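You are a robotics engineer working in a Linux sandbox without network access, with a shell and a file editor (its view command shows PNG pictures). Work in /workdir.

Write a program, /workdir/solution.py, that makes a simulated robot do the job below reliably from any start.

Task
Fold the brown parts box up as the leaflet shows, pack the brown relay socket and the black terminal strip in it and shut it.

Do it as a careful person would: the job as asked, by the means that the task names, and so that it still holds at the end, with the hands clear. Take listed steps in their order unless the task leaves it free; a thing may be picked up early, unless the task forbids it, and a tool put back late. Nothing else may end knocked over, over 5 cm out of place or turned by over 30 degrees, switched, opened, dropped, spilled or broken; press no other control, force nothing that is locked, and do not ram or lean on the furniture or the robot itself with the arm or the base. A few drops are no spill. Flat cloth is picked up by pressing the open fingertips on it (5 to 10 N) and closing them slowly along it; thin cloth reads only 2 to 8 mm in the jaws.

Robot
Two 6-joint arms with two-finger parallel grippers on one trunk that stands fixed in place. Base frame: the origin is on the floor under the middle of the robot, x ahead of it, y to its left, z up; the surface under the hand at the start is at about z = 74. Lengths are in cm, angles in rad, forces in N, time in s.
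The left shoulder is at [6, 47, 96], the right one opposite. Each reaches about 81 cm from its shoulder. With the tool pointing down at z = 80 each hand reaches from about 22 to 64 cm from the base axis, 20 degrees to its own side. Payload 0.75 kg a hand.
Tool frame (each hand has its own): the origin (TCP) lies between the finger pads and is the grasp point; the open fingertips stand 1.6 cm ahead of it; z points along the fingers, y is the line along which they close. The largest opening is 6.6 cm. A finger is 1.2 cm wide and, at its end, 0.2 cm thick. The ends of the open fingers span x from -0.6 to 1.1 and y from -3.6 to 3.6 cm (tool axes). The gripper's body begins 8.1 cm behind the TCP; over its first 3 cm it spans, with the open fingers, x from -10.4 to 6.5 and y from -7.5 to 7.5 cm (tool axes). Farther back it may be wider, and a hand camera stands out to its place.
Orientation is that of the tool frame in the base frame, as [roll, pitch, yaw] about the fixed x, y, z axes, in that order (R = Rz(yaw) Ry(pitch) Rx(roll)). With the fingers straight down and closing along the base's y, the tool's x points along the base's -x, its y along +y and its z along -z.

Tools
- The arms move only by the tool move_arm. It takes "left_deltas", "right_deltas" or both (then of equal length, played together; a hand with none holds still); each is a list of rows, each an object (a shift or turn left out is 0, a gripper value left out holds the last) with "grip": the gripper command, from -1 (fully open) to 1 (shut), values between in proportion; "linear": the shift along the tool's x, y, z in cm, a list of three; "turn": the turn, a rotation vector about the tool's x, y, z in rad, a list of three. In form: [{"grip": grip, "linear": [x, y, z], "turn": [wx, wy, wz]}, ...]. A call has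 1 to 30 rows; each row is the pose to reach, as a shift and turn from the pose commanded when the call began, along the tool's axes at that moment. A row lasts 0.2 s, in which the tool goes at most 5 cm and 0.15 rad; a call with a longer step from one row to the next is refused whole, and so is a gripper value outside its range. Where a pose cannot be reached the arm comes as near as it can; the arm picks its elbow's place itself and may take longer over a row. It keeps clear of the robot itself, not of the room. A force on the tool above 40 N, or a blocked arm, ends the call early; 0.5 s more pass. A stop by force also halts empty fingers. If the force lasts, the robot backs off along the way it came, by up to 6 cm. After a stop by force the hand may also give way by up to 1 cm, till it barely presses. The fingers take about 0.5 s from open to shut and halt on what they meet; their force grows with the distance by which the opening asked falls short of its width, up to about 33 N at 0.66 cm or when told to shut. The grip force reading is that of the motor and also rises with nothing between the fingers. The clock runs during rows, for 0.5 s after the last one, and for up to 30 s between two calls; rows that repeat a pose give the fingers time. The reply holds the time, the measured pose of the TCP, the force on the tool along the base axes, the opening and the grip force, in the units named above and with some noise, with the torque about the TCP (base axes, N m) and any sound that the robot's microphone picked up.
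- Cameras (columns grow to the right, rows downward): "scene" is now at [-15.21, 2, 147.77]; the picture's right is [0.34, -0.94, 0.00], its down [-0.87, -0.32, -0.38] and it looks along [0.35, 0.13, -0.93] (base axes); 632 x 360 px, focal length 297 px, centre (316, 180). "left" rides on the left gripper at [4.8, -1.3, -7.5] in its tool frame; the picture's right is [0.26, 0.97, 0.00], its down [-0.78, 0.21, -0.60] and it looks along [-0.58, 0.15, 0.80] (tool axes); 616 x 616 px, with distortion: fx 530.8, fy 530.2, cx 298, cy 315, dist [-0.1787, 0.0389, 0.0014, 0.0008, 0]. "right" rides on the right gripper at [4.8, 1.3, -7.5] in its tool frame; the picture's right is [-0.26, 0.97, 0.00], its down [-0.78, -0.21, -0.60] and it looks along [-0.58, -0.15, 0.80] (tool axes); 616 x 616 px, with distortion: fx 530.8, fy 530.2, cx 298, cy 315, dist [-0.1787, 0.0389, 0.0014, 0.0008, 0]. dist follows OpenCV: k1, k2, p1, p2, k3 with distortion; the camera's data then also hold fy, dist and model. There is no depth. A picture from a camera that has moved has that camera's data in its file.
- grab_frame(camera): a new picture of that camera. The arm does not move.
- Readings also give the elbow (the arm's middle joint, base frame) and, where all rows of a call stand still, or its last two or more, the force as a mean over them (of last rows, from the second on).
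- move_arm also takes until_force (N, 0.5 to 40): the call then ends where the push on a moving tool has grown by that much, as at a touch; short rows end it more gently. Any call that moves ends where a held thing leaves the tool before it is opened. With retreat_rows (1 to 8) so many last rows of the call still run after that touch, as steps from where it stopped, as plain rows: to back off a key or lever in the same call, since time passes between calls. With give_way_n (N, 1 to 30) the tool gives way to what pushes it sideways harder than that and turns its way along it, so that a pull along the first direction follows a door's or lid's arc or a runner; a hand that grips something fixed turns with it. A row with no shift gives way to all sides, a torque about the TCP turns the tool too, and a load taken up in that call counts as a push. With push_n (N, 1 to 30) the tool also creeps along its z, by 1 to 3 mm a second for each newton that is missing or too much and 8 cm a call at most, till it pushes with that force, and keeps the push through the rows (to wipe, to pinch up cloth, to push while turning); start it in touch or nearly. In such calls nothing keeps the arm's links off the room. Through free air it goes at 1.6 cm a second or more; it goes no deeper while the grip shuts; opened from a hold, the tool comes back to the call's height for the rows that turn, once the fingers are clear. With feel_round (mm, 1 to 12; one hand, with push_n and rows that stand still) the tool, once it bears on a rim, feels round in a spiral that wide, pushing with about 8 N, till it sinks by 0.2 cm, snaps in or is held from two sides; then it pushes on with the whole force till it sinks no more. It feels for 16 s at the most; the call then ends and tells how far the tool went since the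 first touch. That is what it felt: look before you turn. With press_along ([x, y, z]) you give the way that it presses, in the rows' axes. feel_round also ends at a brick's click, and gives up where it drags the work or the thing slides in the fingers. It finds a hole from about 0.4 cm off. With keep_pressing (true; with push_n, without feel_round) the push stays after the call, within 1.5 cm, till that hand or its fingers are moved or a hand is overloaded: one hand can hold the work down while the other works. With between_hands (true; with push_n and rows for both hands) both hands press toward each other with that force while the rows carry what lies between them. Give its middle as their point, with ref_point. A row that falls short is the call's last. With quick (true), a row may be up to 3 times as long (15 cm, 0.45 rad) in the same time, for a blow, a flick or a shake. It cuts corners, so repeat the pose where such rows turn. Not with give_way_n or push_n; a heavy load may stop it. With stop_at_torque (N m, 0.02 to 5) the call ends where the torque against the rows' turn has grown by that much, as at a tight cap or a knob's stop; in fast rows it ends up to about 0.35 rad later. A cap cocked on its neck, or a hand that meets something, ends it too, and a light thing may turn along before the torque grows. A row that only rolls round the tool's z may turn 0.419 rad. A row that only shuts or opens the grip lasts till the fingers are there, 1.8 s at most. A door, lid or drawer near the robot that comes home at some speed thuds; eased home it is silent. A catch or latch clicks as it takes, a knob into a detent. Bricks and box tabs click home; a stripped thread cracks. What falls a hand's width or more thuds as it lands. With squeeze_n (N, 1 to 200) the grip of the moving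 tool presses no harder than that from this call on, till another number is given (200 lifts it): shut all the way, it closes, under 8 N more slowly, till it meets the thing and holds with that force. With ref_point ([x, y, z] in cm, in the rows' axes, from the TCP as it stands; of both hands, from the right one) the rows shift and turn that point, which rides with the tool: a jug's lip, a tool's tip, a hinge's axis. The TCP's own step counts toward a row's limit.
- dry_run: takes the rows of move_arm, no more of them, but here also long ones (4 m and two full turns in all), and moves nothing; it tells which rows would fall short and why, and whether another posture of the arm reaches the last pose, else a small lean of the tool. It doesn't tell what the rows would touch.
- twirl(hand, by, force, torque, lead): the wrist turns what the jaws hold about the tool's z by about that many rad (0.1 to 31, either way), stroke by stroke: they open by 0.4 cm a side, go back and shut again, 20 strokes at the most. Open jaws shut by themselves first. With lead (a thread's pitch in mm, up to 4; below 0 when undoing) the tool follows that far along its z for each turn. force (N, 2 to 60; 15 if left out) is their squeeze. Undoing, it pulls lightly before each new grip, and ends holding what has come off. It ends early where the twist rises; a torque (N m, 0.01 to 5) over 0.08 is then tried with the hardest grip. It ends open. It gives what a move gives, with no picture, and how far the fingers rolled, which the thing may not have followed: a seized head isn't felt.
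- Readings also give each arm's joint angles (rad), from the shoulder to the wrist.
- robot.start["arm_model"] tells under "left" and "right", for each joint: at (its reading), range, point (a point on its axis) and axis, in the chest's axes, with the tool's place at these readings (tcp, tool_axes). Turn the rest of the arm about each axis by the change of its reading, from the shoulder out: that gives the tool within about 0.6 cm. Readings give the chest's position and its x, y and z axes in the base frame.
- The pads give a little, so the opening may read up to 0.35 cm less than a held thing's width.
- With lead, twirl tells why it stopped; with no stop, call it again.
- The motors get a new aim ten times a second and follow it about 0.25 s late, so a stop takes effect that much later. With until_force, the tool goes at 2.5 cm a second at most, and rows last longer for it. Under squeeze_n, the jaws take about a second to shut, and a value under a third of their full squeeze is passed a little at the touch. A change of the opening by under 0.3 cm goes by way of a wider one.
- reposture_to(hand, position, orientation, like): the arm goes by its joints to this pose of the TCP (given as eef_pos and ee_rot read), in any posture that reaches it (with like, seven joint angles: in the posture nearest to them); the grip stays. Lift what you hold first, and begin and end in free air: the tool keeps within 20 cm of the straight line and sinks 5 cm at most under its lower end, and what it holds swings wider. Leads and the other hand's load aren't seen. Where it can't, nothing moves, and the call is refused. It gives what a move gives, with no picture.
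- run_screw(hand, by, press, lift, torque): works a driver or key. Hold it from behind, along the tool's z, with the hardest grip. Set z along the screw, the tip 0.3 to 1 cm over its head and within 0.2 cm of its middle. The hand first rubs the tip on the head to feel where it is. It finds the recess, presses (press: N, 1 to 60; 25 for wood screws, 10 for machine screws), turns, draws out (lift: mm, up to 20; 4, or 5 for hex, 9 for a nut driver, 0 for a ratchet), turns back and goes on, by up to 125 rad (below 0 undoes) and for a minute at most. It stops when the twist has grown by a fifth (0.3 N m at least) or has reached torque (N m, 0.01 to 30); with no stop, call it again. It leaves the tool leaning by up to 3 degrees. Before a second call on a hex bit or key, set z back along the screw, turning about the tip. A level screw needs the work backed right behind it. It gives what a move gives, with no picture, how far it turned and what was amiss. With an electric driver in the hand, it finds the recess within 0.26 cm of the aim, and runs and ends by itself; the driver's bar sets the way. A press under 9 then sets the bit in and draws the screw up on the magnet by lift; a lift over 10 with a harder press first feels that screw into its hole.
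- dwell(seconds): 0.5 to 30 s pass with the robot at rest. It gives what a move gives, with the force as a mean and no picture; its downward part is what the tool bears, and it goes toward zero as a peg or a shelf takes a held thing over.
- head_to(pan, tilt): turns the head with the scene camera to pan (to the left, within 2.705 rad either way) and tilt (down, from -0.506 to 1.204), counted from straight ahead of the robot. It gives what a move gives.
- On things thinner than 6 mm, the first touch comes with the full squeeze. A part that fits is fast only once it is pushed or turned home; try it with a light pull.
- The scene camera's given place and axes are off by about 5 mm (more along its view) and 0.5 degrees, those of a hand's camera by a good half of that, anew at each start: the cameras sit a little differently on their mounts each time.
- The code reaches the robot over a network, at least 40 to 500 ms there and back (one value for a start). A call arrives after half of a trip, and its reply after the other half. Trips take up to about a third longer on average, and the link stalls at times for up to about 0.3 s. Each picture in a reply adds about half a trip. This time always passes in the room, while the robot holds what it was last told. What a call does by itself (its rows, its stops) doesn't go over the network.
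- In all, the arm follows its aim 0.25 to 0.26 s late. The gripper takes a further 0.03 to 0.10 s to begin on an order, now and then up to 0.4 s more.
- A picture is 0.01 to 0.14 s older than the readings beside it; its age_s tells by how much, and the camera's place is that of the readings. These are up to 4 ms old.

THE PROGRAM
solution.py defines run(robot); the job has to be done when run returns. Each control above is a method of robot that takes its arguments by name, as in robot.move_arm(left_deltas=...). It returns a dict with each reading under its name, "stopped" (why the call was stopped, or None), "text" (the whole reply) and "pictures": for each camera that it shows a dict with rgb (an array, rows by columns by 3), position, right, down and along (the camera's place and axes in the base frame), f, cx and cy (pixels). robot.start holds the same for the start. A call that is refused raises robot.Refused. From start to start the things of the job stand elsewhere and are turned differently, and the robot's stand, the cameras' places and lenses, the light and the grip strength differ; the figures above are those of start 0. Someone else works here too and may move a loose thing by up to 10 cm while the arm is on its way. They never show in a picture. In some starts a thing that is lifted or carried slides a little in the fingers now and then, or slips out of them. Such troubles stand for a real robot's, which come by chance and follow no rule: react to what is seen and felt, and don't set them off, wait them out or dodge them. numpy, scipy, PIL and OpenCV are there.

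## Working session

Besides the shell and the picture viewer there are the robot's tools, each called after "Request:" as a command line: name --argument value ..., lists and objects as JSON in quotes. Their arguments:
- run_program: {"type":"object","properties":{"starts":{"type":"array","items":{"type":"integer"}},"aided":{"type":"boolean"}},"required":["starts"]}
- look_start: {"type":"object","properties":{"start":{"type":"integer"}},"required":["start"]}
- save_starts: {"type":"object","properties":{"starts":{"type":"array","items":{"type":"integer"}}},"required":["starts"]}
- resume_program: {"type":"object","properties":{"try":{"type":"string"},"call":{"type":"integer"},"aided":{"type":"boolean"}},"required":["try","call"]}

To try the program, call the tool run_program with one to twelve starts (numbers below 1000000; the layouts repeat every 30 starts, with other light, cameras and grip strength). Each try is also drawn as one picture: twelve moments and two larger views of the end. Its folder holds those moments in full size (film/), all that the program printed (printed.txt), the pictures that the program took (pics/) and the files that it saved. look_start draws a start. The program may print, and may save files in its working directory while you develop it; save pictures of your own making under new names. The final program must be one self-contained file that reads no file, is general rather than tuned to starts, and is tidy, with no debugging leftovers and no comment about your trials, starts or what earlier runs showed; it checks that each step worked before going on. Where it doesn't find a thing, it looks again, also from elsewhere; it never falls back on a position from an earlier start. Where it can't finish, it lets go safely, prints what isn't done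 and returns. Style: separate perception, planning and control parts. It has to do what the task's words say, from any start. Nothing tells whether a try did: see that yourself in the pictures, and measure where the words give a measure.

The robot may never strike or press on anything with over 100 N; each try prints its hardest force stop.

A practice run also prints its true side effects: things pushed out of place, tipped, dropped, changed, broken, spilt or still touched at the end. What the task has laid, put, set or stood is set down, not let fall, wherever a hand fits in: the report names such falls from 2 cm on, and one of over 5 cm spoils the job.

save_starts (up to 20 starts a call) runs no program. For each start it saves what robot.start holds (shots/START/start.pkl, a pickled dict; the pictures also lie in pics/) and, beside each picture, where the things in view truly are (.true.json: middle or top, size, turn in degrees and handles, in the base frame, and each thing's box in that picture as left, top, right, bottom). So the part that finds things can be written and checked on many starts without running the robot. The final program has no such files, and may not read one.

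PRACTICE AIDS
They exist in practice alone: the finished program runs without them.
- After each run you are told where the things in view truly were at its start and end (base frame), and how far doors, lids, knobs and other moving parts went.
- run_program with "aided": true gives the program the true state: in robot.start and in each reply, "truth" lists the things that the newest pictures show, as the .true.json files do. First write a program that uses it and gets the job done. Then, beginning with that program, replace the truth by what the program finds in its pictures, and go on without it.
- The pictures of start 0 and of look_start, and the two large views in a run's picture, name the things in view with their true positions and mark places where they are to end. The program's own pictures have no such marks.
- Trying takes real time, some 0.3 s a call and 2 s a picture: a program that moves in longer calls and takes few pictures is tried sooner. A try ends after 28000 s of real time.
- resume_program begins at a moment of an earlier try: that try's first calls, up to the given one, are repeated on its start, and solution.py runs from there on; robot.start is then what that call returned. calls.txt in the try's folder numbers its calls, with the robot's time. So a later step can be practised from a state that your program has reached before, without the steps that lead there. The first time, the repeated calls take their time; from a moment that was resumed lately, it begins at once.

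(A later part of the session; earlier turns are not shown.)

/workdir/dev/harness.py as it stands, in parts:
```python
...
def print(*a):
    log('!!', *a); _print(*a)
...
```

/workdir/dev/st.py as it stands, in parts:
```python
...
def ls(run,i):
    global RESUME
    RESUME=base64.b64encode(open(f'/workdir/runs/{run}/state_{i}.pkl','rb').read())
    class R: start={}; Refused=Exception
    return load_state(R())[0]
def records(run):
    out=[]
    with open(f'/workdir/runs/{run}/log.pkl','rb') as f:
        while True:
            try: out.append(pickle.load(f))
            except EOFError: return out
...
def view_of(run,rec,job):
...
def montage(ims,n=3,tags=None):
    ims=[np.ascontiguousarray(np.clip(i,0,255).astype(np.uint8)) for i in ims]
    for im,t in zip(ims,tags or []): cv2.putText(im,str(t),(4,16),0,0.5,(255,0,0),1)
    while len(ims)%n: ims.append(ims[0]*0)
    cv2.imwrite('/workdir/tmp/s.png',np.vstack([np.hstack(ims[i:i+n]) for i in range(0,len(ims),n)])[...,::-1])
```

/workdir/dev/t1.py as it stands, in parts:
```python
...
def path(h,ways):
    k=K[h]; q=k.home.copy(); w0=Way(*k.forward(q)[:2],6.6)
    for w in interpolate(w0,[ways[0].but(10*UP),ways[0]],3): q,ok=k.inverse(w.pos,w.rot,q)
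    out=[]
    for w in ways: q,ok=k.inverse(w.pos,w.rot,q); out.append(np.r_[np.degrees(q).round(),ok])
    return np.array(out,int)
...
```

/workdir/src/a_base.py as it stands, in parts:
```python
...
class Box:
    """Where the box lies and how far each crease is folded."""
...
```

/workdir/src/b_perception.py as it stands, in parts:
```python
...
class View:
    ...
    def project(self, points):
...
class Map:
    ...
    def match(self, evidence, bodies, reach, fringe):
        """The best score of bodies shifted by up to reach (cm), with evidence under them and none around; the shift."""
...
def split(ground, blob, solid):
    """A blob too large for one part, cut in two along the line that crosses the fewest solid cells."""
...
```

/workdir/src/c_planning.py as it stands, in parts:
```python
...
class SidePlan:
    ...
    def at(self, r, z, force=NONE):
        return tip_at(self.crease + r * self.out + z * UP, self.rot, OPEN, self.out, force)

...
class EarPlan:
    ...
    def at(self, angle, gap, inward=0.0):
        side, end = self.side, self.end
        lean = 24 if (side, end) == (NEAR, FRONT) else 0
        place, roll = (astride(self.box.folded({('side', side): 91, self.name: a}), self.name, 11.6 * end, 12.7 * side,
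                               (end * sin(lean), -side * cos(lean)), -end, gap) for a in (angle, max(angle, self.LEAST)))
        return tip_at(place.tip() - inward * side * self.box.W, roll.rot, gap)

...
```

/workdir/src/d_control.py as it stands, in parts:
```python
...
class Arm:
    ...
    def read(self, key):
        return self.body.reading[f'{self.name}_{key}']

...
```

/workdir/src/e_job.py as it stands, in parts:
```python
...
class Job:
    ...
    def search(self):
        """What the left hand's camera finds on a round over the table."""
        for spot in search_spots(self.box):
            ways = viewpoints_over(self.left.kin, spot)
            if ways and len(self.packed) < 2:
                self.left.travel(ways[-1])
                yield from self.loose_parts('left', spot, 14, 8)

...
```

```bash
cd /workdir && for s in 36 41 30 33; do echo "=== $s"; grep -n "shut" runs/061_start$s/moves.txt | head -30 | cut -c1-200; done
```

```text
=== 36
222:312 hold_wall<shut l tip[32.2 -5.1 85.8] e[-0.08  0.12 -0.23] r[ 0.2  0.  -0. ] F[2.6, -4.8, -2.5] g0.0 f25.9
223:314 hold_wall<shut l tip[32.4 -5.6 80.5] e[ 0.07  0.03 -0.06] r[-0.1  0.2 -0.1] F[-1.8, 2.9, 1.1] g0.0 f25.8
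224:315 hold_wall<shut l tip[32.4 -5.7 79.8] e[ 0.08 -0.05 -0.08] r[ 0.4 -0.3 -0.4] F[0.2, -0.6, 15.1] g0.0 f25.7
225:317 shut r tip[41.6 -9.1 96.2] e[-0.03  0.09  0.  ] r[0.1 0.2 0.2] F[-0.1, -0.2, -2.0] g0.01 f25.7
226:318 shut r tip[ 25.8 -46.9  98.4] e[0.03 0.05 0.  ] r[-0.  -0.1 -0. ] F[2.1, 0.5, 1.8] g6.58 f0.1
227:320 shut r tip[ 35.6 -27.3  81. ] e[-0.16 -0.02 -0.13] r[-0.1  0.2  0.3] F[1.6, -1.0, 1.2] g0.57 f0.0
228:321 shut r tip[ 35.8 -19.4  80.9] e[ 0.1  -0.11 -0.05] r[-0.4 -0.1 -0.1] F[-1.9, -4.0, 3.5] g6.27 f0.1
229:322 shut r tip[ 35.6 -17.8  80.1] e[-0.03 -0.09 -0.09] r[ 0.1  0.1 -0. ] F[-1.9, -3.1, -1.9] g6.27 f0.1
230:324 shut l tip[35.4 -3.9 80.1] e[-0.19  0.09 -0.26] r[ 0.1  0.5 -0.2] F[-3.5, 6.7, 0.6] g0.0 f25.4
231:325 shut l tip[35.9 -5.5 79.8] e[ 0.3   0.44 -0.41] r[0.7 0.3 0.1] F[-4.5, 9.2, -1.2] g0.0 f25.6
232:325 shut r tip[ 36.  -17.7  80.7] e[0.33 0.09 0.48] r[ 0.5 -0.6 -0.5] F[0.2, -3.2, 5.8] g6.27 f1.4
233:326 shut l tip[35.7 -5.5 79.5] e[ 0.08  0.29 -0.75] r[0.4 0.4 0.5] F[2.9, -1.0, -3.8] g0.0 f25.3
234:326 shut r tip[ 36.1 -17.1  80.4] e[0.42 0.23 0.86] r[ 1.  -1.1 -0.1] F[-2.1, -5.2, 10.6] g6.63 f0.0
235:327 shut l tip[35.6 -1.1 82.8] e[-0.01  0.14 -0.17] r[0.3 0.3 0. ] F[3.4, -3.8, -1.9] g0.0 f25.6
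236:327 shut r tip[ 36.1 -17.3  80. ] e[ 0.36 -0.    0.56] r[ 0.1 -1.1  0.2] F[-1.3, -1.9, 3.5] g6.63 f0.1
237:328 shut r tip[ 35.8 -17.5  79. ] e[ 0.13 -0.23  0.13] r[ 0.  -0.  -0.1] F[-4.5, -7.0, 13.4] g6.23 f0.4
238:329 shut l tip[35.5 -7.9 80.9] e[-0.15 -0.1   0.02] r[ 0.1  0.1 -0.2] F[-1.3, 3.3, 2.4] g0.0 f25.5
239:330 shut l tip[35.6 -8.  80.2] e[-0.04 -0.24  0.28] r[-0.2 -0.6 -0.4] F[0.8, -2.3, 10.6] g0.0 f25.3
240:331 shut l tip[35.5 -7.8 80.2] e[-0.08 -0.07  0.02] r[ 0.6 -0.5 -0.5] F[3.8, -3.9, 5.9] g0.0 f26.1
241:333 shut r tip[ 35.5 -19.2  84.4] e[-0.15 -0.15 -0.22] r[-0.2  0.3 -0.1] F[0.5, 0.0, -2.5] g6.2 f0.1
242:334 withdraw_gently<shut l tip[35.3 -7.9 89.2] e[-0.34 -0.16  0.02] r[-0.3  0.  -0.6] F[-0.6, -1.2, -2.8] g0.0 f26.1
243:335 withdraw_gently<shut l tip[25.7 44.9 98.3] e[-0.02 -0.06 -0.14] r[-0.2  0.2  0.1] F[2.3, -0.4, 0.2] g6.6 f0.0
244:335 withdraw_gently<shut r tip[ 25.5 -47.2  98.4] e[-0.21 -0.16 -0.03] r[-0.1 -0.   0.3] F[2.2, 0.0, 2.0] g6.63 f0.0
252:348 hold_wall<shut l tip[32.3 -5.4 85.7] e[-0.05  0.08 -0.27] r[ 0.6  0.1 -0.1] F[3.3, -4.2, -2.1] g0.0 f23.3
253:350 hold_wall<shut l tip[32.4 -6.  80.6] e[-0.02 -0.06 -0.  ] r[ 0.1  0.2 -0. ] F[-2.7, 3.3, 2.4] g0.0 f23.5
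254:351 hold_wall<shut l tip[32.4 -6.  79.8] e[ 0.03 -0.13 -0.09] r[ 0.4 -0.5 -0.3] F[-1.0, -0.3, 15.0] g0.0 f23.3
255:353 shut r tip[ 35.3 -23.4  82.6] e[-0.02  0.   -0.04] r[-0.   0.2  0.1] F[-2.3, -1.2, 2.5] g0.57 f0.1
256:357 shut l tip[32.6 -5.6 79.7] e[ 0.19  0.27 -0.15] r[ 0.7 -0.9 -0.1] F[3.7, -5.5, 13.1] g0.0 f23.4
257:357 shut r tip[ 37.6 -21.   82.6] e[-0.   -0.01 -0.  ] r[-0. -0.  0.] F[-0.4, -0.7, 0.7] g5.45 f0.1
271:375 hold_wall<shut l tip[32.6 -5.3 85.8] e[-0.01  0.16 -0.15] r[ 0.3  0.1 -0.1] F[3.0, -3.9, -2.4] g0.01 f25.7
=== 41
244:328 hold_wall<shut l tip[33.5 -2.6 85.7] e[ 0.07  0.08 -0.25] r[0.  0.3 0.3] F[2.3, -4.6, -3.3] g0.0 f25.1
245:330 hold_wall<shut l tip[33.4 -3.  80.6] e[-0.01  0.09  0.02] r[ 0.1 -0.1 -0.1] F[-2.2, 2.7, 1.7] g0.0 f26.1
246:331 hold_wall<shut l tip[33.4 -3.  79.7] e[-0.    0.09 -0.15] r[ 0.7 -0.7 -0.2] F[0.4, 0.8, 15.2] g0.0 f26.1
247:333 shut r tip[42.7 -6.6 96.1] e[-0.01  0.16 -0.06] r[-0.3 -0.1 -0.2] F[0.2, 0.7, -3.3] g0.0 f25.8
248:334 shut r tip[ 26.  -47.2  98.1] e[ 0.28 -0.24 -0.27] r[-0.1  0.1 -0.1] F[1.9, 0.2, 1.6] g6.62 f0.1
249:336 shut r tip[ 36.7 -24.8  80.8] e[-0.21 -0.16 -0.13] r[-0.1  0.   0.3] F[1.9, -0.6, 2.4] g0.57 f0.0
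250:337 shut r tip[ 37.1 -16.5  80.7] e[ 0.27 -0.11 -0.22] r[-0.2 -0.1 -0.1] F[-2.0, -4.5, 4.1] g6.26 f0.2
251:338 shut r tip[ 36.9 -15.3  80.1] e[ 0.14 -0.23 -0.1 ] r[-0.3  0.2 -0.2] F[0.1, -2.6, -2.1] g6.55 f0.0
252:339 shut r tip[ 36.9 -15.3  80.2] e[ 0.12 -0.16  0.01] r[-0.1 -0.2 -0.1] F[4.1, 0.0, -1.3] g6.55 f0.1
253:340 shut r tip[ 36.8 -15.1  80.2] e[0.01 0.01 0.01] r[ 0.   0.  -0.1] F[-1.8, -3.4, 2.7] g6.54 f0.0
254:342 shut l tip[36.2  0.6 81.8] e[-0.2  -0.11 -0.09] r[-0.3  0.2  0.1] F[-3.2, 4.0, 1.1] g0.0 f25.8
255:343 shut l tip[36.7 -2.8 79.9] e[ 0.25  0.22 -0.29] r[-0.   0.2  0.7] F[-2.9, 8.6, -1.2] g0.0 f25.7
256:343 shut r tip[ 36.8 -14.5  80.4] e[-0.08  0.41  0.23] r[0.5 0.1 0.3] F[-2.1, -5.7, 7.6] g6.56 f0.6
257:344 shut l tip[36.6 -2.8 79.8] e[ 0.08  0.17 -0.4 ] r[0.1 0.4 0.7] F[2.2, 0.9, -2.1] g0.0 f25.8
258:344 shut r tip[ 37.  -14.   80.4] e[0.1  0.46 0.85] r[ 1.2 -0.8 -0.1] F[-2.1, -4.7, 9.7] g6.59 f1.5
259:345 shut l tip[36.2  1.7 82.8] e[-0.14  0.09 -0.17] r[ 0.5  0.1 -0.3] F[3.8, -2.7, -2.1] g0.0 f25.7
260:345 shut r tip[ 36.9 -14.2  79.9] e[0.09 0.21 0.38] r[ 0.2 -0.6  0. ] F[-0.8, -0.8, 4.3] g6.57 f0.3
261:346 shut r tip[ 36.7 -14.1  79.1] e[-0.09  0.22  0.21] r[ 0.4 -0.  -0.1] F[-2.8, -3.2, 10.8] g6.23 f1.5
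262:347 shut l tip[36.2 -5.  81. ] e[-0.29 -0.07  0.06] r[ 0.3  0.1 -0.2] F[-2.3, 3.4, 2.2] g0.0 f25.8
263:348 shut l tip[36.4 -5.2 80.1] e[-0.19 -0.29  0.2 ] r[ 0.3 -0.6 -0.5] F[-1.5, -1.8, 11.1] g0.0 f25.9
264:349 shut l tip[36.3 -5.2 80.1] e[-0.21 -0.26  0.01] r[ 0.5 -0.6 -0.6] F[1.9, -2.4, 6.7] g0.0 f25.7
265:351 shut r tip[ 36.6 -16.3  84.4] e[-0.24 -0.12 -0.19] r[-0.5  0.2  0.1] F[1.8, 0.9, -0.5] g6.14 f0.1
266:352 withdraw_gently<shut l tip[36.2 -5.3 89. ] e[-0.33 -0.33 -0.12] r[ 0.   0.2 -0.3] F[-1.0, 0.6, -2.5] g0.0 f25.7
267:353 withdraw_gently<shut l tip[25.7 45.  98.5] e[-0.06  0.03  0.09] r[-0.   0.2 -0.1] F[2.4, -0.5, 1.5] g6.61 f0.0
268:353 withdraw_gently<shut r tip[ 25.6 -46.9  98.3] e[-0.1   0.1  -0.14] r[0.  0.4 0.2] F[3.0, 0.2, 1.4] g6.55 f0.1
276:366 hold_wall<shut l tip[32.5 -3.2 85.6] e[-0.07  0.01 -0.35] r[ 0.6  0.1 -0.1] F[2.6, -3.4, -2.9] g0.01 f23.4
277:368 hold_wall<shut l tip[32.5 -3.8 80.6] e[-0.15 -0.21  0.05] r[ 0.3  0.1 -0.1] F[-2.3, 2.7, 2.7] g0.01 f23.4
278:369 hold_wall<shut l tip[32.5 -3.8 80.7] e[-0.08 -0.18  0.06] r[-0.1  0.  -0.2] F[0.2, -1.5, 1.6] g0.01 f23.0
279:370 hold_wall<shut l tip[32.7 -3.6 79.7] e[ 0.04  0.   -0.15] r[ 0.2 -0.3 -0.2] F[0.9, -2.1, 15.1] g0.01 f24.1
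280:371 hold_wall<shut l tip[32.7 -3.7 79.7] e[ 0.07 -0.07  0.  ] r[ 0.1 -0.6 -0.3] F[-1.1, 0.8, 19.8] g0.01 f23.2
=== 30
252:340 hold_wall<shut l tip[32.4 -3.  85.8] e[-0.08  0.13 -0.15] r[ 0.3 -0.  -0.4] F[3.1, -3.4, -2.2] g0.0 f18.1
253:342 hold_wall<shut l tip[32.5 -3.5 80.7] e[-0.03  0.01  0.11] r[-0.  0. -0.] F[-2.8, 3.0, 1.8] g0.0 f18.5
254:343 hold_wall<shut l tip[32.5 -3.6 79.8] e[-0.03 -0.03 -0.13] r[ 0.8 -0.6 -0.4] F[0.6, -0.6, 14.6] g0.0 f18.0
255:345 shut r tip[41.9 -7.2 96.2] e[ 0.06 -0.05 -0.04] r[-0.2  0.1 -0.3] F[0.9, 0.3, -1.4] g0.02 f20.4
256:346 shut r tip[ 25.8 -46.9  98.5] e[0.08 0.08 0.11] r[-0.  -0.1  0.1] F[2.9, 0.6, 1.3] g6.58 f0.2
257:348 shut r tip[ 35.5 -25.7  80.5] e[-0.25 -0.06 -0.1 ] r[-0.   0.2  0.1] F[0.7, -0.6, 1.8] g0.5 f0.1
258:349 shut r tip[ 35.8 -17.3  80.9] e[ 0.12 -0.16 -0.01] r[-0.2 -0.2 -0.1] F[-2.3, -2.0, 4.1] g6.25 f0.1
259:350 shut r tip[ 35.7 -15.8  80.1] e[ 0.01 -0.12 -0.08] r[-0.  -0.   0.3] F[-1.2, -3.0, -1.7] g6.55 f0.0
260:352 shut l tip[35.4  0.  81.8] e[-0.05 -0.08  0.11] r[-0.5  0.1  0. ] F[-3.2, 4.7, 1.1] g0.0 f18.7
261:353 shut l tip[35.8 -3.3 80. ] e[ 0.28  0.29 -0.18] r[0.3 0.2 0.5] F[-3.1, 8.4, -0.6] g0.0 f18.2
262:353 shut r tip[ 35.9 -15.3  80.5] e[0.17 0.14 0.29] r[ 0.5  0.1 -0.1] F[-1.8, -6.9, 10.3] g6.61 f1.0
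263:354 shut l tip[35.6 -3.3 79.8] e[ 0.09  0.19 -0.39] r[0.3 0.2 0.6] F[1.3, 0.6, -1.1] g0.0 f17.8
264:354 shut r tip[ 36.  -14.7  80.4] e[0.26 0.25 0.82] r[ 0.8 -0.7 -0.5] F[-2.3, -4.6, 8.8] g6.61 f1.1
265:355 shut r tip[ 36.1 -14.8  80.1] e[0.29 0.23 0.57] r[ 0.6 -0.9  0.1] F[-0.3, -4.9, 19.9] g6.62 f1.4
266:356 shut r tip[ 36.  -14.9  79.8] e[0.25 0.05 0.25] r[ 0.3 -0.1 -0.5] F[0.4, -3.3, 19.0] g6.62 f1.8
267:357 shut r tip[ 36.  -14.9  79.8] e[0.24 0.06 0.21] r[ 0.4 -0.1 -0.4] F[2.6, -3.3, 21.2] g6.62 f1.3
268:358 shut l tip[35.3  1.2 82.8] e[-0.13  0.1  -0.18] r[ 0.3  0.1 -0.2] F[2.7, -3.1, -1.8] g0.0 f17.5
269:358 shut r tip[ 35.4 -15.5  78.2] e[-0.33 -0.52 -1.29] r[-1.3  1.1  0.5] F[0.0, -0.6, 4.8] g6.62 f1.5
270:359 shut r tip[ 35.6 -15.1  78.7] e[-0.15 -0.19 -0.18] r[-0.4  0.6  0.1] F[-5.4, -6.4, 20.1] g6.25 f0.3
271:360 shut l tip[35.4 -5.5 80.9] e[-0.19 -0.09 -0.02] r[ 0.1 -0.1 -0.3] F[-1.9, 3.6, 1.1] g0.0 f18.4
272:361 shut l tip[35.4 -5.4 79.4] e[-0.17  0.04 -0.46] r[ 0.8 -0.3 -0.6] F[-0.8, 0.7, 8.5] g0.0 f18.1
273:362 shut l tip[35.4 -5.5 79.4] e[-0.14 -0.04 -0.03] r[ 0.1 -0.6 -0.8] F[-3.9, 8.5, 17.7] g0.0 f17.7
274:364 shut r tip[ 35.3 -17.   83.8] e[-0.51 -0.26 -0.76] r[-1.1  1.1  0.1] F[1.0, 1.0, -1.4] g6.2 f0.0
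275:365 withdraw_gently<shut l tip[35.4 -5.6 88.4] e[-0.12 -0.17 -0.03] r[0.1 0.2 0.2] F[0.0, 0.4, -2.6] g0.0 f17.4
276:366 withdraw_gently<shut l tip[25.7 45.  98.4] e[-0.02 -0.02 -0.01] r[-0.2  0.3  0.2] F[2.2, 0.5, 1.5] g6.58 f0.0
277:366 withdraw_gently<shut r tip[ 25.6 -47.   98.2] e[-0.13  0.04 -0.18] r[-0.2  0.4  0.3] F[2.7, 0.5, -0.4] g6.6 f0.0
=== 33
253:341 hold_wall<shut l tip[32.4 -2.3 85.8] e[-0.06  0.19 -0.24] r[ 0.3 -0.1 -0.1] F[2.6, -3.5, -2.1] g0.01 f22.8
254:343 hold_wall<shut l tip[32.3 -2.9 80.6] e[-0.14  0.02 -0.  ] r[ 0.2  0.1 -0. ] F[-3.3, 2.3, 2.3] g0.01 f22.8
255:344 hold_wall<shut l tip[32.4 -2.9 79.8] e[-0.03  0.05 -0.05] r[ 0.6 -0.8 -0.6] F[0.1, -2.7, 13.2] g0.01 f22.7
256:346 shut r tip[41.6 -6.5 96.4] e[0.02 0.36 0.18] r[ 0.1 -0.3  0.1] F[0.1, 0.3, -1.8] g0.01 f23.8
257:347 shut r tip[ 25.6 -47.1  98.2] e[-0.12 -0.12 -0.18] r[0.  0.  0.1] F[1.7, 0.6, 1.0] g6.56 f0.0
258:349 shut r tip[ 34.6 -24.8  80.4] e[-0.36 -0.06 -0.28] r[-0.1  0.3  0.3] F[-1.6, -0.3, 2.3] g0.52 f0.1
259:350 shut r tip[ 35.1 -16.3  80.9] e[-0.06  0.03  0.05] r[ 0.1  0.  -0.2] F[-0.8, -3.2, -0.9] g6.28 f0.1
260:351 shut r tip[ 35.2 -15.2  80.1] e[-0.01 -0.06 -0.03] r[-0.2  0.  -0.1] F[-0.7, -2.1, -1.5] g6.52 f0.1
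261:353 shut l tip[35.5  0.6 81.8] e[-0.11  0.01  0.  ] r[-0.1  0.3  0.2] F[-1.9, 3.7, 1.2] g0.01 f22.7
262:354 shut l tip[35.7 -2.9 80. ] e[ 0.2   0.31 -0.17] r[0.2 0.5 0.5] F[-3.5, 8.5, -0.5] g0.01 f23.0
263:354 shut r tip[ 35.4 -15.1  80.5] e[0.1  0.08 0.34] r[0.6 0.1 0. ] F[-3.5, -5.2, 6.3] g6.58 f0.2
264:355 shut l tip[35.4 -2.9 79.8] e[-0.05  0.19 -0.45] r[0.2 0.7 0.5] F[1.7, 2.7, -2.5] g0.01 f22.9
265:355 shut r tip[ 35.5 -14.6  80. ] e[0.18 0.05 0.42] r[ 0.9 -0.3 -0.6] F[-3.2, -6.9, 11.6] g6.58 f0.4
266:356 shut r tip[ 35.5 -14.6  79.8] e[0.21 0.1  0.27] r[-0.2 -0.4 -0.1] F[-2.5, -7.9, 13.8] g6.58 f1.0
267:357 shut r tip[ 35.3 -14.8  79.2] e[ 0.03 -0.16 -0.31] r[-0.5  0.2 -0. ] F[2.6, -1.9, 9.0] g6.58 f1.2
268:358 shut r tip[ 35.  -15.1  78.9] e[-0.27 -0.35 -0.67] r[-0.8  0.5  0.3] F[4.3, 0.3, 0.7] g6.57 f0.2
269:359 shut l tip[35.4  1.6 82.9] e[-0.17  0.19 -0.1 ] r[ 0.2 -0.   0.1] F[1.8, -2.1, -0.7] g0.01 f22.6
270:359 shut r tip[ 35.  -15.1  78.9] e[-0.3  -0.39 -0.57] r[-1.   0.6  0.5] F[-0.5, -1.9, 0.4] g6.56 f0.1
271:360 shut r tip[ 35.  -14.8  78.7] e[-0.28 -0.19 -0.21] r[-0.5  0.6  0.3] F[-3.9, -7.3, 11.6] g6.12 f0.0
272:361 shut l tip[35.3 -5.4 80.8] e[-0.15 -0.24 -0.05] r[ 0.1 -0.2 -0.2] F[-2.5, 3.5, 2.1] g0.01 f22.5
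273:362 shut l tip[35.2 -5.2 79.5] e[-0.29 -0.09 -0.4 ] r[ 0.6 -0.3 -0.5] F[0.6, -0.9, 9.0] g0.01 f22.6
274:363 shut l tip[35.2 -5.3 79.5] e[-0.27 -0.14 -0.03] r[ 0.2 -0.8 -0.9] F[-2.5, 5.3, 15.8] g0.01 f22.6
275:365 shut r tip[ 34.9 -16.6  84.3] e[-0.37 -0.15 -0.29] r[-0.3  0.3  0.1] F[1.8, 2.1, -0.9] g6.15 f0.0
276:366 withdraw_gently<shut l tip[35.2 -5.2 88.4] e[-0.31 -0.03 -0.08] r[-0.2  0.2  0.1] F[-0.2, 0.5, -3.4] g0.01 f22.7
277:367 withdraw_gently<shut l tip[25.9 45.1 98.1] e[ 0.21  0.12 -0.32] r[-0.2  0.2  0.2] F[2.7, -0.1, 0.4] g6.63 f0.1
278:367 withdraw_gently<shut r tip[ 25.4 -46.9  98.2] e[-0.33  0.06 -0.19] r[-0.1  0.2  0.2] F[2.3, 0.3, 1.1] g6.55 f0.0
```

```bash
cd /workdir && ls runs/061_start41/pics | tail -30; ls runs/061_start41/film; python3 - <<'E'
import sys; sys.path.insert(0,'dev')
from st import *
ims=[];tags=[]
for run,ns in (('061_start36',(319,323,337)),('061_start41',(335,341,355))):
    job=ls(run,14)
    for r in records(run):
        if r['kind']=='look' and r['n'] in ns:
            v=view_of(run,r,job); b=Box(*r['true'])
            c=v.project(b.at(-3,0,4)[None])[0].astype(int)
            from PIL import Image
            fs=sorted(glob.glob(f'/workdir/runs/{run}/pics/*_scene.png'),key=lambda x:int(os.path.basename(x).split('_')[0]))
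            nn=[q['n'] for q in records(run) if q['kind']=='look' and q['cam']=='scene']; f=fs[1+nn.index(r['n'])]
            im=np.array(Image.open(f).convert('RGB'))
            crop=im[c[1]-55:c[1]+55,c[0]-70:c[0]+70]
            ims.append(cv2.resize(crop,None,fx=4,fy=4,interpolation=cv2.INTER_CUBIC)); tags.append(f'{run} {r["n"]}')
montage(ims,3,tags)
E
```

```text
365_scene.json
365_scene.png
371_scene.json
371_scene.png
386_scene.json
386_scene.png
387_scene.json
387_scene.png
389_scene.json
389_scene.png
396_scene.json
396_scene.png
398_scene.json
398_scene.png
403_scene.json
403_scene.png
415_scene.json
415_scene.png
416_scene.json
416_scene.png
418_scene.json
418_scene.png
426_scene.json
426_scene.png
428_scene.json
428_scene.png
431_scene.json
431_scene.png
443_scene.json
443_scene.png
00_0s.png
01_80s.png
02_156s.png
03_293s.png
04_387s.png
05_532s.png
06_602s.png
07_690s.png
08_739s.png
09_779s.png
10_795s.png
11_832s.png
```

View /workdir/tmp/s.png

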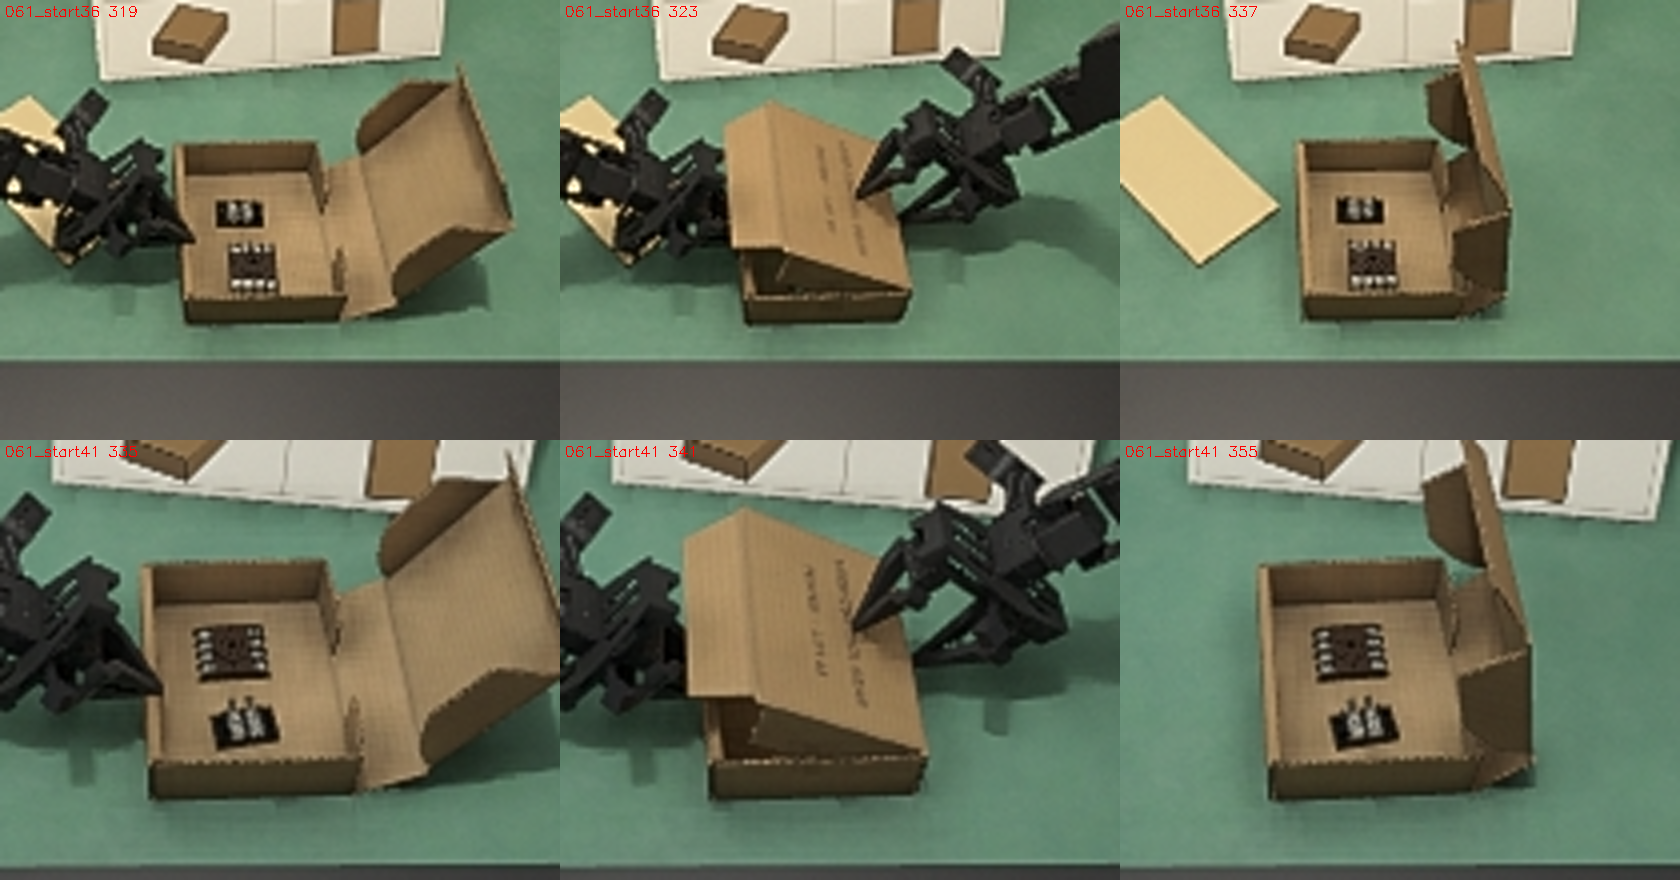

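```bash
cd /workdir && grep -l probe runs/*/log.txt | tr '\n' ' '; echo; for f in $(grep -l probe runs/05[5-9]*/log.txt runs/06*/log.txt | head -4); do echo == $f; sed -n '/== 14/,$p' $f | grep probe | cut -c1-150 | sed -n '7,22p'; done
```

```text
runs/054_start29/log.txt runs/054_start4/log.txt runs/054_start6/log.txt runs/054_start9/log.txt runs/055_start1/log.txt runs/055_start10/log.txt runs/055_start11/log.txt runs/055_start12/log.txt runs/055_start14/log.txt runs/055_start15/log.txt runs/055_start16/log.txt runs/055_start21/log.txt runs/055_start3/log.txt runs/055_start5/log.txt runs/055_start7/log.txt runs/055_start8/log.txt runs/056_start0/log.txt runs/056_start13/log.txt runs/056_start19/log.txt runs/056_start2/log.txt runs/056_start20/log.txt runs/056_start22/log.txt runs/056_start23/log.txt runs/056_start25/log.txt runs/056_start26/log.txt runs/056_start27/log.txt runs/056_start28/log.txt runs/057_start18/log.txt runs/057_start22/log.txt runs/057_start27/log.txt runs/057_start4/log.txt 
== runs/055_start1/log.txt
   probe#382 r e[ 0.2 -0.   0.4] F[-2.9, -5.4, 7.9] (35.7,-8.7,90,t0) ba90 li70 fl100 wN89 wF89 sN90 sF90 eNb90 eFb90
   probe#384 r e[0.2 0.1 0.2] F[-3.4, -8.7, 13.6] (35.7,-8.7,90,t0) ba90 li73 fl100 wN89 wF89 sN90 sF90 eNb90 eFb90
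   probe#386 r e[0.3 0.1 0.1] F[2.5, -1.0, 8.4] (35.7,-8.7,90,t0) ba88 li80 fl100 wN89 wF89 sN90 sF90 eNb90 eFb90
   probe#388 r e[-0.3 -0.3 -0.5] F[5.4, -1.2, 1.5] (35.3,-9.0,89,t0) ba87 li85 fl100 wN89 wF89 sN90 sF90 eNb89 eFb90
   probe#390 r e[-0.6 -0.2 -0.5] F[-2.1, -2.0, 1.0] (35.2,-9.1,89,t0) ba87 li86 fl92 wN88 wF88 sN90 sF90 eNb89 eFb90
   probe#392 r e[-0.4  0.  -0.3] F[-4.4, -6.1, 12.7] (35.2,-9.0,90,t0) ba90 li92 fl92 wN88 wF88 sN90 sF90 eNb90 eFb90
   probe#394 l e[-0.2  0.  -0. ] F[-2.0, 3.9, 1.4] (35.3,-9.0,90,t0) ba90 li92 fl92 wN88 wF88 sN90 sF90 eNb90 eFb90
   probe#396 l e[-0.3  0.  -0.5] F[-0.1, -1.0, 8.8] (35.3,-9.0,90,t0) ba90 li92 fl92 wN88 wF88 sN90 sF90 eNb90 eFb90
   probe#398 l e[-0.2 -0.  -0. ] F[-3.8, 6.5, 17.0] (35.3,-9.0,90,t0) ba90 li93 fl92 wN88 wF88 sN90 sF90 eNb90 eFb90
   probe#401 r e[-0.3  0.1 -0.2] F[1.9, 2.4, -1.0] (35.4,-9.0,90,t0) ba89 li94 fl92 wN88 wF88 sN90 sF90 eNb90 eFb90
== runs/055_start10/log.txt
   probe#335 r e[0.2 0.2 0.4] F[0.1, -3.1, 15.6] (36.1,-8.7,90,t0) ba90 li67 fl113 wN90 wF89 sN90 sF91 eNb90 eFb90
   probe#337 r e[ 0.1 -0.1 -0. ] F[0.9, 1.2, 8.8] (36.1,-8.8,90,t0) ba86 li78 fl113 wN90 wF89 sN90 sF91 eNb89 eFb90
   probe#339 r e[-0.1 -0.3 -0.8] F[-0.2, -1.5, 4.9] (35.9,-9.1,90,t0) ba87 li87 fl91 wN89 wF89 sN90 sF91 eNb90 eFb90
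   probe#341 r e[-0.1 -0.3 -0.4] F[-4.6, -6.3, 13.8] (35.9,-9.1,90,t0) ba90 li92 fl91 wN89 wF88 sN90 sF91 eNb90 eFb90
   probe#343 l e[-0.3  0.1 -0.3] F[-2.2, 3.9, 1.6] (35.9,-9.1,90,t0) ba90 li92 fl91 wN89 wF88 sN90 sF91 eNb90 eFb90
   probe#345 l e[-0.3  0.1 -0.4] F[0.8, -1.4, 9.0] (35.9,-9.1,90,t0) ba90 li92 fl91 wN89 wF88 sN90 sF91 eNb90 eFb90
   probe#347 l e[-0.2  0.  -0. ] F[-3.8, 5.2, 16.8] (35.9,-9.1,90,t0) ba90 li93 fl91 wN89 wF88 sN90 sF91 eNb90 eFb90
   probe#350 r e[-0.2 -0.1 -0.3] F[3.0, 2.8, -1.5] (35.9,-9.1,90,t0) ba89 li94 fl91 wN89 wF88 sN90 sF91 eNb90 eFb90
== runs/055_start11/log.txt
   probe#358 r e[0.1 0.3 0.7] F[-2.7, -6.2, 11.5] (36.0,-8.6,88,t0) ba90 li66 fl101 wN89 wF89 sN90 sF91 eNb90 eFb90
   probe#360 r e[0.2 0.3 0.5] F[-1.4, -4.5, 18.2] (36.1,-8.6,88,t0) ba89 li71 fl101 wN89 wF89 sN90 sF91 eNb90 eFb90
   probe#362 r e[0.1 0.1 0.1] F[0.7, 0.3, 15.8] (36.0,-8.9,88,t0) ba87 li81 fl101 wN89 wF89 sN90 sF91 eNb89 eFb90
   probe#364 r e[-0.2 -0.5 -0.8] F[1.8, -0.6, 7.1] (35.8,-9.5,88,t0) ba87 li89 fl90 wN88 wF88 sN90 sF91 eNb90 eFb90
   probe#366 r e[-0.4 -0.7 -1.2] F[-1.0, -2.7, 3.2] (35.6,-9.7,88,t0) ba88 li94 fl86 wN88 wF88 sN90 sF91 eNb90 eFb90
   probe#368 r e[-0.  -0.1 -0.2] F[-5.6, -6.8, 16.8] (35.9,-9.2,88,t0) ba90 li92 fl86 wN88 wF88 sN90 sF91 eNb90 eFb90
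   probe#370 l e[-0.2  0.1 -0. ] F[-2.3, 2.6, 1.8] (35.9,-9.2,88,t0) ba90 li92 fl86 wN88 wF88 sN90 sF91 eNb90 eFb90
   probe#372 l e[-0.1  0.1 -0.4] F[-0.7, 0.5, 9.7] (35.9,-9.2,88,t0) ba90 li92 fl86 wN88 wF88 sN90 sF91 eNb90 eFb90
   probe#374 l e[-0.1 -0.  -0. ] F[-4.4, 8.5, 17.5] (35.9,-9.2,88,t0) ba90 li93 fl86 wN88 wF88 sN90 sF91 eNb90 eFb90
   probe#377 r e[-0.2 -0.1 -0.5] F[2.9, 3.3, -1.4] (36.0,-9.1,88,t0) ba88 li95 fl86 wN88 wF88 sN90 sF91 eNb90 eFb90
== runs/055_start12/log.txt
   probe#364 r e[0.2 0.2 0.6] F[-2.1, -4.9, 8.3] (35.7,-9.0,91,t0) ba90 li67 fl110 wN89 wF89 sN90 sF90 eNb90 eFb90
   probe#366 r e[ 0.1  0.  -0.1] F[1.7, -2.0, 7.3] (35.6,-9.0,91,t0) ba86 li80 fl110 wN89 wF89 sN90 sF90 eNb89 eFb89
   probe#368 r e[-0.1 -0.2 -0.5] F[-1.2, -1.9, 3.9] (35.4,-9.3,91,t0) ba87 li85 fl92 wN89 wF89 sN90 sF90 eNb89 eFb89
   probe#370 r e[-0.1 -0.1 -0.3] F[-4.6, -4.1, 9.9] (35.4,-9.3,91,t0) ba90 li92 fl92 wN88 wF88 sN90 sF90 eNb90 eFb90
   probe#372 l e[-0.1  0.5 -0.5] F[-2.4, 2.9, 2.2] (35.4,-9.3,91,t0) ba90 li92 fl92 wN88 wF88 sN90 sF90 eNb90 eFb90
   probe#374 l e[ 0.1  0.3 -0.5] F[-0.8, 3.8, 11.8] (35.5,-9.3,91,t0) ba90 li92 fl92 wN88 wF88 sN90 sF90 eNb90 eFb90
   probe#376 l e[ 0.1  0.1 -0. ] F[-5.1, 8.4, 19.5] (35.5,-9.3,91,t0) ba89 li94 fl92 wN88 wF88 sN90 sF90 eNb90 eFb90
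   probe#379 r e[-0.1 -0.1 -0.4] F[3.1, 2.1, -0.4] (35.5,-9.3,91,t0) ba88 li95 fl92 wN88 wF88 sN90 sF90 eNb90 eFb90
```

```bash
cd /workdir && python3 - <<'E'
import glob,re
for d in sorted(glob.glob('runs/05[5-9]_*')+glob.glob('runs/06*_*')):
    L=[l for l in open(d+'/moves.txt') if re.match(r'\d+ shut ',l)]
    # find paired calls
    calls={}
    for l in L: calls.setdefault(int(l.split()[0]),[]).append(l)
    ks=sorted(calls); pairs=[k for k in ks if len(calls[k])==2]
    if len(pairs)<3: continue
    def e(l): return [float(x) for x in re.search(r' e\[(.*?)\]',l).group(1).split()]
    def F(l): return eval(re.search(r' F(\[.*?\])',l).group(1))
    a,b,c=pairs[:3]
    log=open(d+'/log.txt').read(); m=re.findall(r'shut \(.*fl(-?\d+)([+-]\d+)',log[log.find('== 14'):])
    print(d[5:].ljust(13),'fl',m[0] if m else '','| L',e(calls[b][0])[1:], '| R',[(e(calls[k][-1])[2],round(F(calls[k][-1])[2])) for k in ks if b<=k<=c+1],'OK' if 'DONE' in log and log.count('== 14')==1 and '!! shut' not in log else 'X')
E
```

```text
055_start1    fl ('52', '+18') | L [0.19, -0.42] | R [(0.38, 8), (0.19, 14), (0.07, 8), (-0.49, 2), (-0.5, 1)] OK
055_start10   fl ('53', '+19') | L [0.26, -0.75] | R [(0.51, 9), (0.37, 16), (-0.05, 9), (-0.78, 5)] OK
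055_start11   fl ('53', '+14') | L [0.11, -0.31] | R [(0.74, 12), (0.46, 18), (0.08, 16), (-0.84, 7), (-1.22, 3)] OK
055_start12   fl ('53', '+14') | L [0.42, -0.96] | R [(0.61, 8), (-0.06, 7), (-0.53, 4)] OK
055_start14   fl ('53', '+20') | L [0.18, -0.58] | R [(0.49, 12), (0.38, 18), (0.28, 18), (0.2, 20), (-1.0, 3)] OK
055_start15   fl ('53', '+19') | L [0.1, -0.4] | R [(0.35, 10), (0.17, 14), (-0.09, 11), (-0.37, 2), (-0.25, 0)] OK
055_start16   fl ('55', '+22') | L [0.16, -0.54] | R [(0.46, 8), (0.39, 15), (0.22, 17), (-0.3, 14), (-0.98, 4)] OK
055_start21   fl ('53', '+23') | L [0.12, -0.62] | R [(0.45, 8), (0.32, 14), (0.25, 17), (-0.15, 13), (-0.81, 4)] OK
055_start3    fl ('53', '+18') | L [0.38, -0.54] | R [(0.53, 10), (0.4, 18), (-0.15, 14), (-0.47, 2), (-0.43, 2)] OK
055_start5    fl ('52', '+14') | L [0.36, -0.66] | R [(0.51, 11), (0.35, 19), (0.26, 20), (-0.3, 16), (-1.14, 3)] OK
055_start7    fl ('53', '+13') | L [0.19, -0.47] | R [(0.53, 9), (0.4, 16), (0.32, 18), (0.06, 17), (-1.0, 4)] OK
055_start8    fl ('54', '+17') | L [0.21, -0.59] | R [(0.45, 10), (0.33, 16), (0.01, 7), (-0.72, 5)] OK
056_start13   fl ('54', '+30') | L [0.26, -0.79] | R [(0.56, 10), (0.45, 16), (0.37, 20), (0.21, 20), (-1.11, 3)] OK
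056_start19   fl ('53', '+14') | L [0.46, -0.58] | R [(0.6, 12), (0.43, 20), (0.25, 19), (-0.4, 13), (-1.23, 2)] OK
056_start2    fl ('53', '+18') | L [0.11, -0.56] | R [(0.53, 11), (0.35, 17), (-0.13, 12), (-0.54, 2), (-0.53, 1)] OK
056_start20   fl ('52', '+8') | L [0.34, -0.75] | R [(0.69, 14), (0.54, 20), (0.43, 23), (-0.23, 19), (-1.24, 2)] OK
056_start22   fl ('53', '+34') | L [0.17, -0.43] | R [(0.52, 8), (0.21, 14), (-0.29, 7), (-0.45, 1), (-0.41, 1)] OK
056_start23   fl ('53', '+16') | L [0.21, -0.55] | R [(0.46, 5), (0.28, 12), (-0.2, 7), (-0.25, 3), (-0.22, 2)] OK
056_start26   fl ('52', '+21') | L [0.23, -0.54] | R [(0.69, 8), (0.45, 15), (-0.09, 14), (-0.48, 4), (-0.5, 2)] OK
056_start28   fl ('54', '+17') | L [0.13, -0.43] | R [(0.54, 8), (0.26, 11), (-0.46, 7), (-0.49, 0), (-0.41, -1)] OK
057_start18   fl ('53', '+16') | L [0.11, -0.51] | R [(0.52, 8), (0.3, 14), (0.18, 17), (-0.27, 12), (-1.01, 3)] OK
057_start22   fl ('54', '+14') | L [0.16, -0.47] | R [(0.46, 9), (0.14, 12), (-0.25, 5), (-0.29, -1), (-0.21, 3)] OK
057_start27   fl ('54', '+13') | L [0.1, -0.49] | R [(0.56, 10), (0.31, 16), (-0.07, 14), (-0.1, 6), (-0.19, 4)] OK
057_start4    fl ('53', '+17') | L [0.3, -0.53] | R [(0.51, 11), (0.36, 18), (0.27, 19), (-0.36, 13), (-1.06, 4)] OK
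058_start17   fl ('53', '+11') | L [0.11, -0.34] | R [(0.47, 11), (0.38, 17), (0.2, 16), (-0.2, 15), (-0.08, 1), (-0.02, -3), (-0.1, -2), (0.01, 1), (-0.14, 1), (0.17, 10)] X
061_start30   fl ('53', '+18') | L [0.19, -0.39] | R [(0.82, 9), (0.57, 20), (0.25, 19), (0.21, 21), (-1.29, 5), (-0.18, 20)] OK
061_start31   fl ('52', '+15') | L [0.24, -0.4] | R [(0.59, 10), (0.42, 15), (-0.09, 12), (-0.7, 3), (-0.33, 14)] OK
061_start33   fl ('53', '+15') | L [0.19, -0.45] | R [(0.42, 12), (0.27, 14), (-0.31, 9), (-0.67, 1), (-0.57, 0), (-0.21, 12)] OK
061_start36   fl ('53', '+44') | L [0.29, -0.75] | R [(0.86, 11), (0.56, 4), (0.13, 13)] X
061_start38   fl ('53', '+19') | L [0.02, -0.37] | R [(0.47, 10), (0.31, 17), (0.21, 16), (-0.2, 12), (-0.91, 4), (-0.37, 15)] OK
061_start41   fl ('52', '+16') | L [0.17, -0.4] | R [(0.85, 10), (0.38, 4), (0.21, 11)] X
061_start44   fl ('52', '+13') | L [0.18, -0.46] | R [(0.43, 8), (0.02, 10), (-0.21, 9), (-0.52, 1), (-0.49, -1), (-0.31, 10)] OK
061_start46   fl ('53', '+19') | L [0.21, -0.62] | R [(0.56, 11), (0.36, 16), (-0.12, 16), (-0.52, 4), (-0.48, 2), (-0.3, 15)] OK
061_start49   fl ('53', '+17') | L [0.32, -0.54] | R [(0.53, 12), (0.38, 16), (-0.2, 10), (-0.45, 3), (-0.43, 3), (-0.26, 12)] OK
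061_start51   fl ('52', '+23') | L [0.21, -0.61] | R [(0.43, 8), (0.31, 15), (0.23, 18), (0.03, 13), (-0.66, 3), (-0.35, 12)] OK
061_start55   fl ('53', '+23') | L [0.2, -0.41] | R [(0.65, 9), (0.39, 14), (0.32, 18), (-0.21, 13), (-1.16, 3), (-0.31, 17)] OK
061_start58   fl ('53', '+15') | L [0.2, -0.53] | R [(0.35, 10), (0.15, 15), (0.04, 16), (0.04, 8), (0.01, 3), (-0.3, 11)] OK
```

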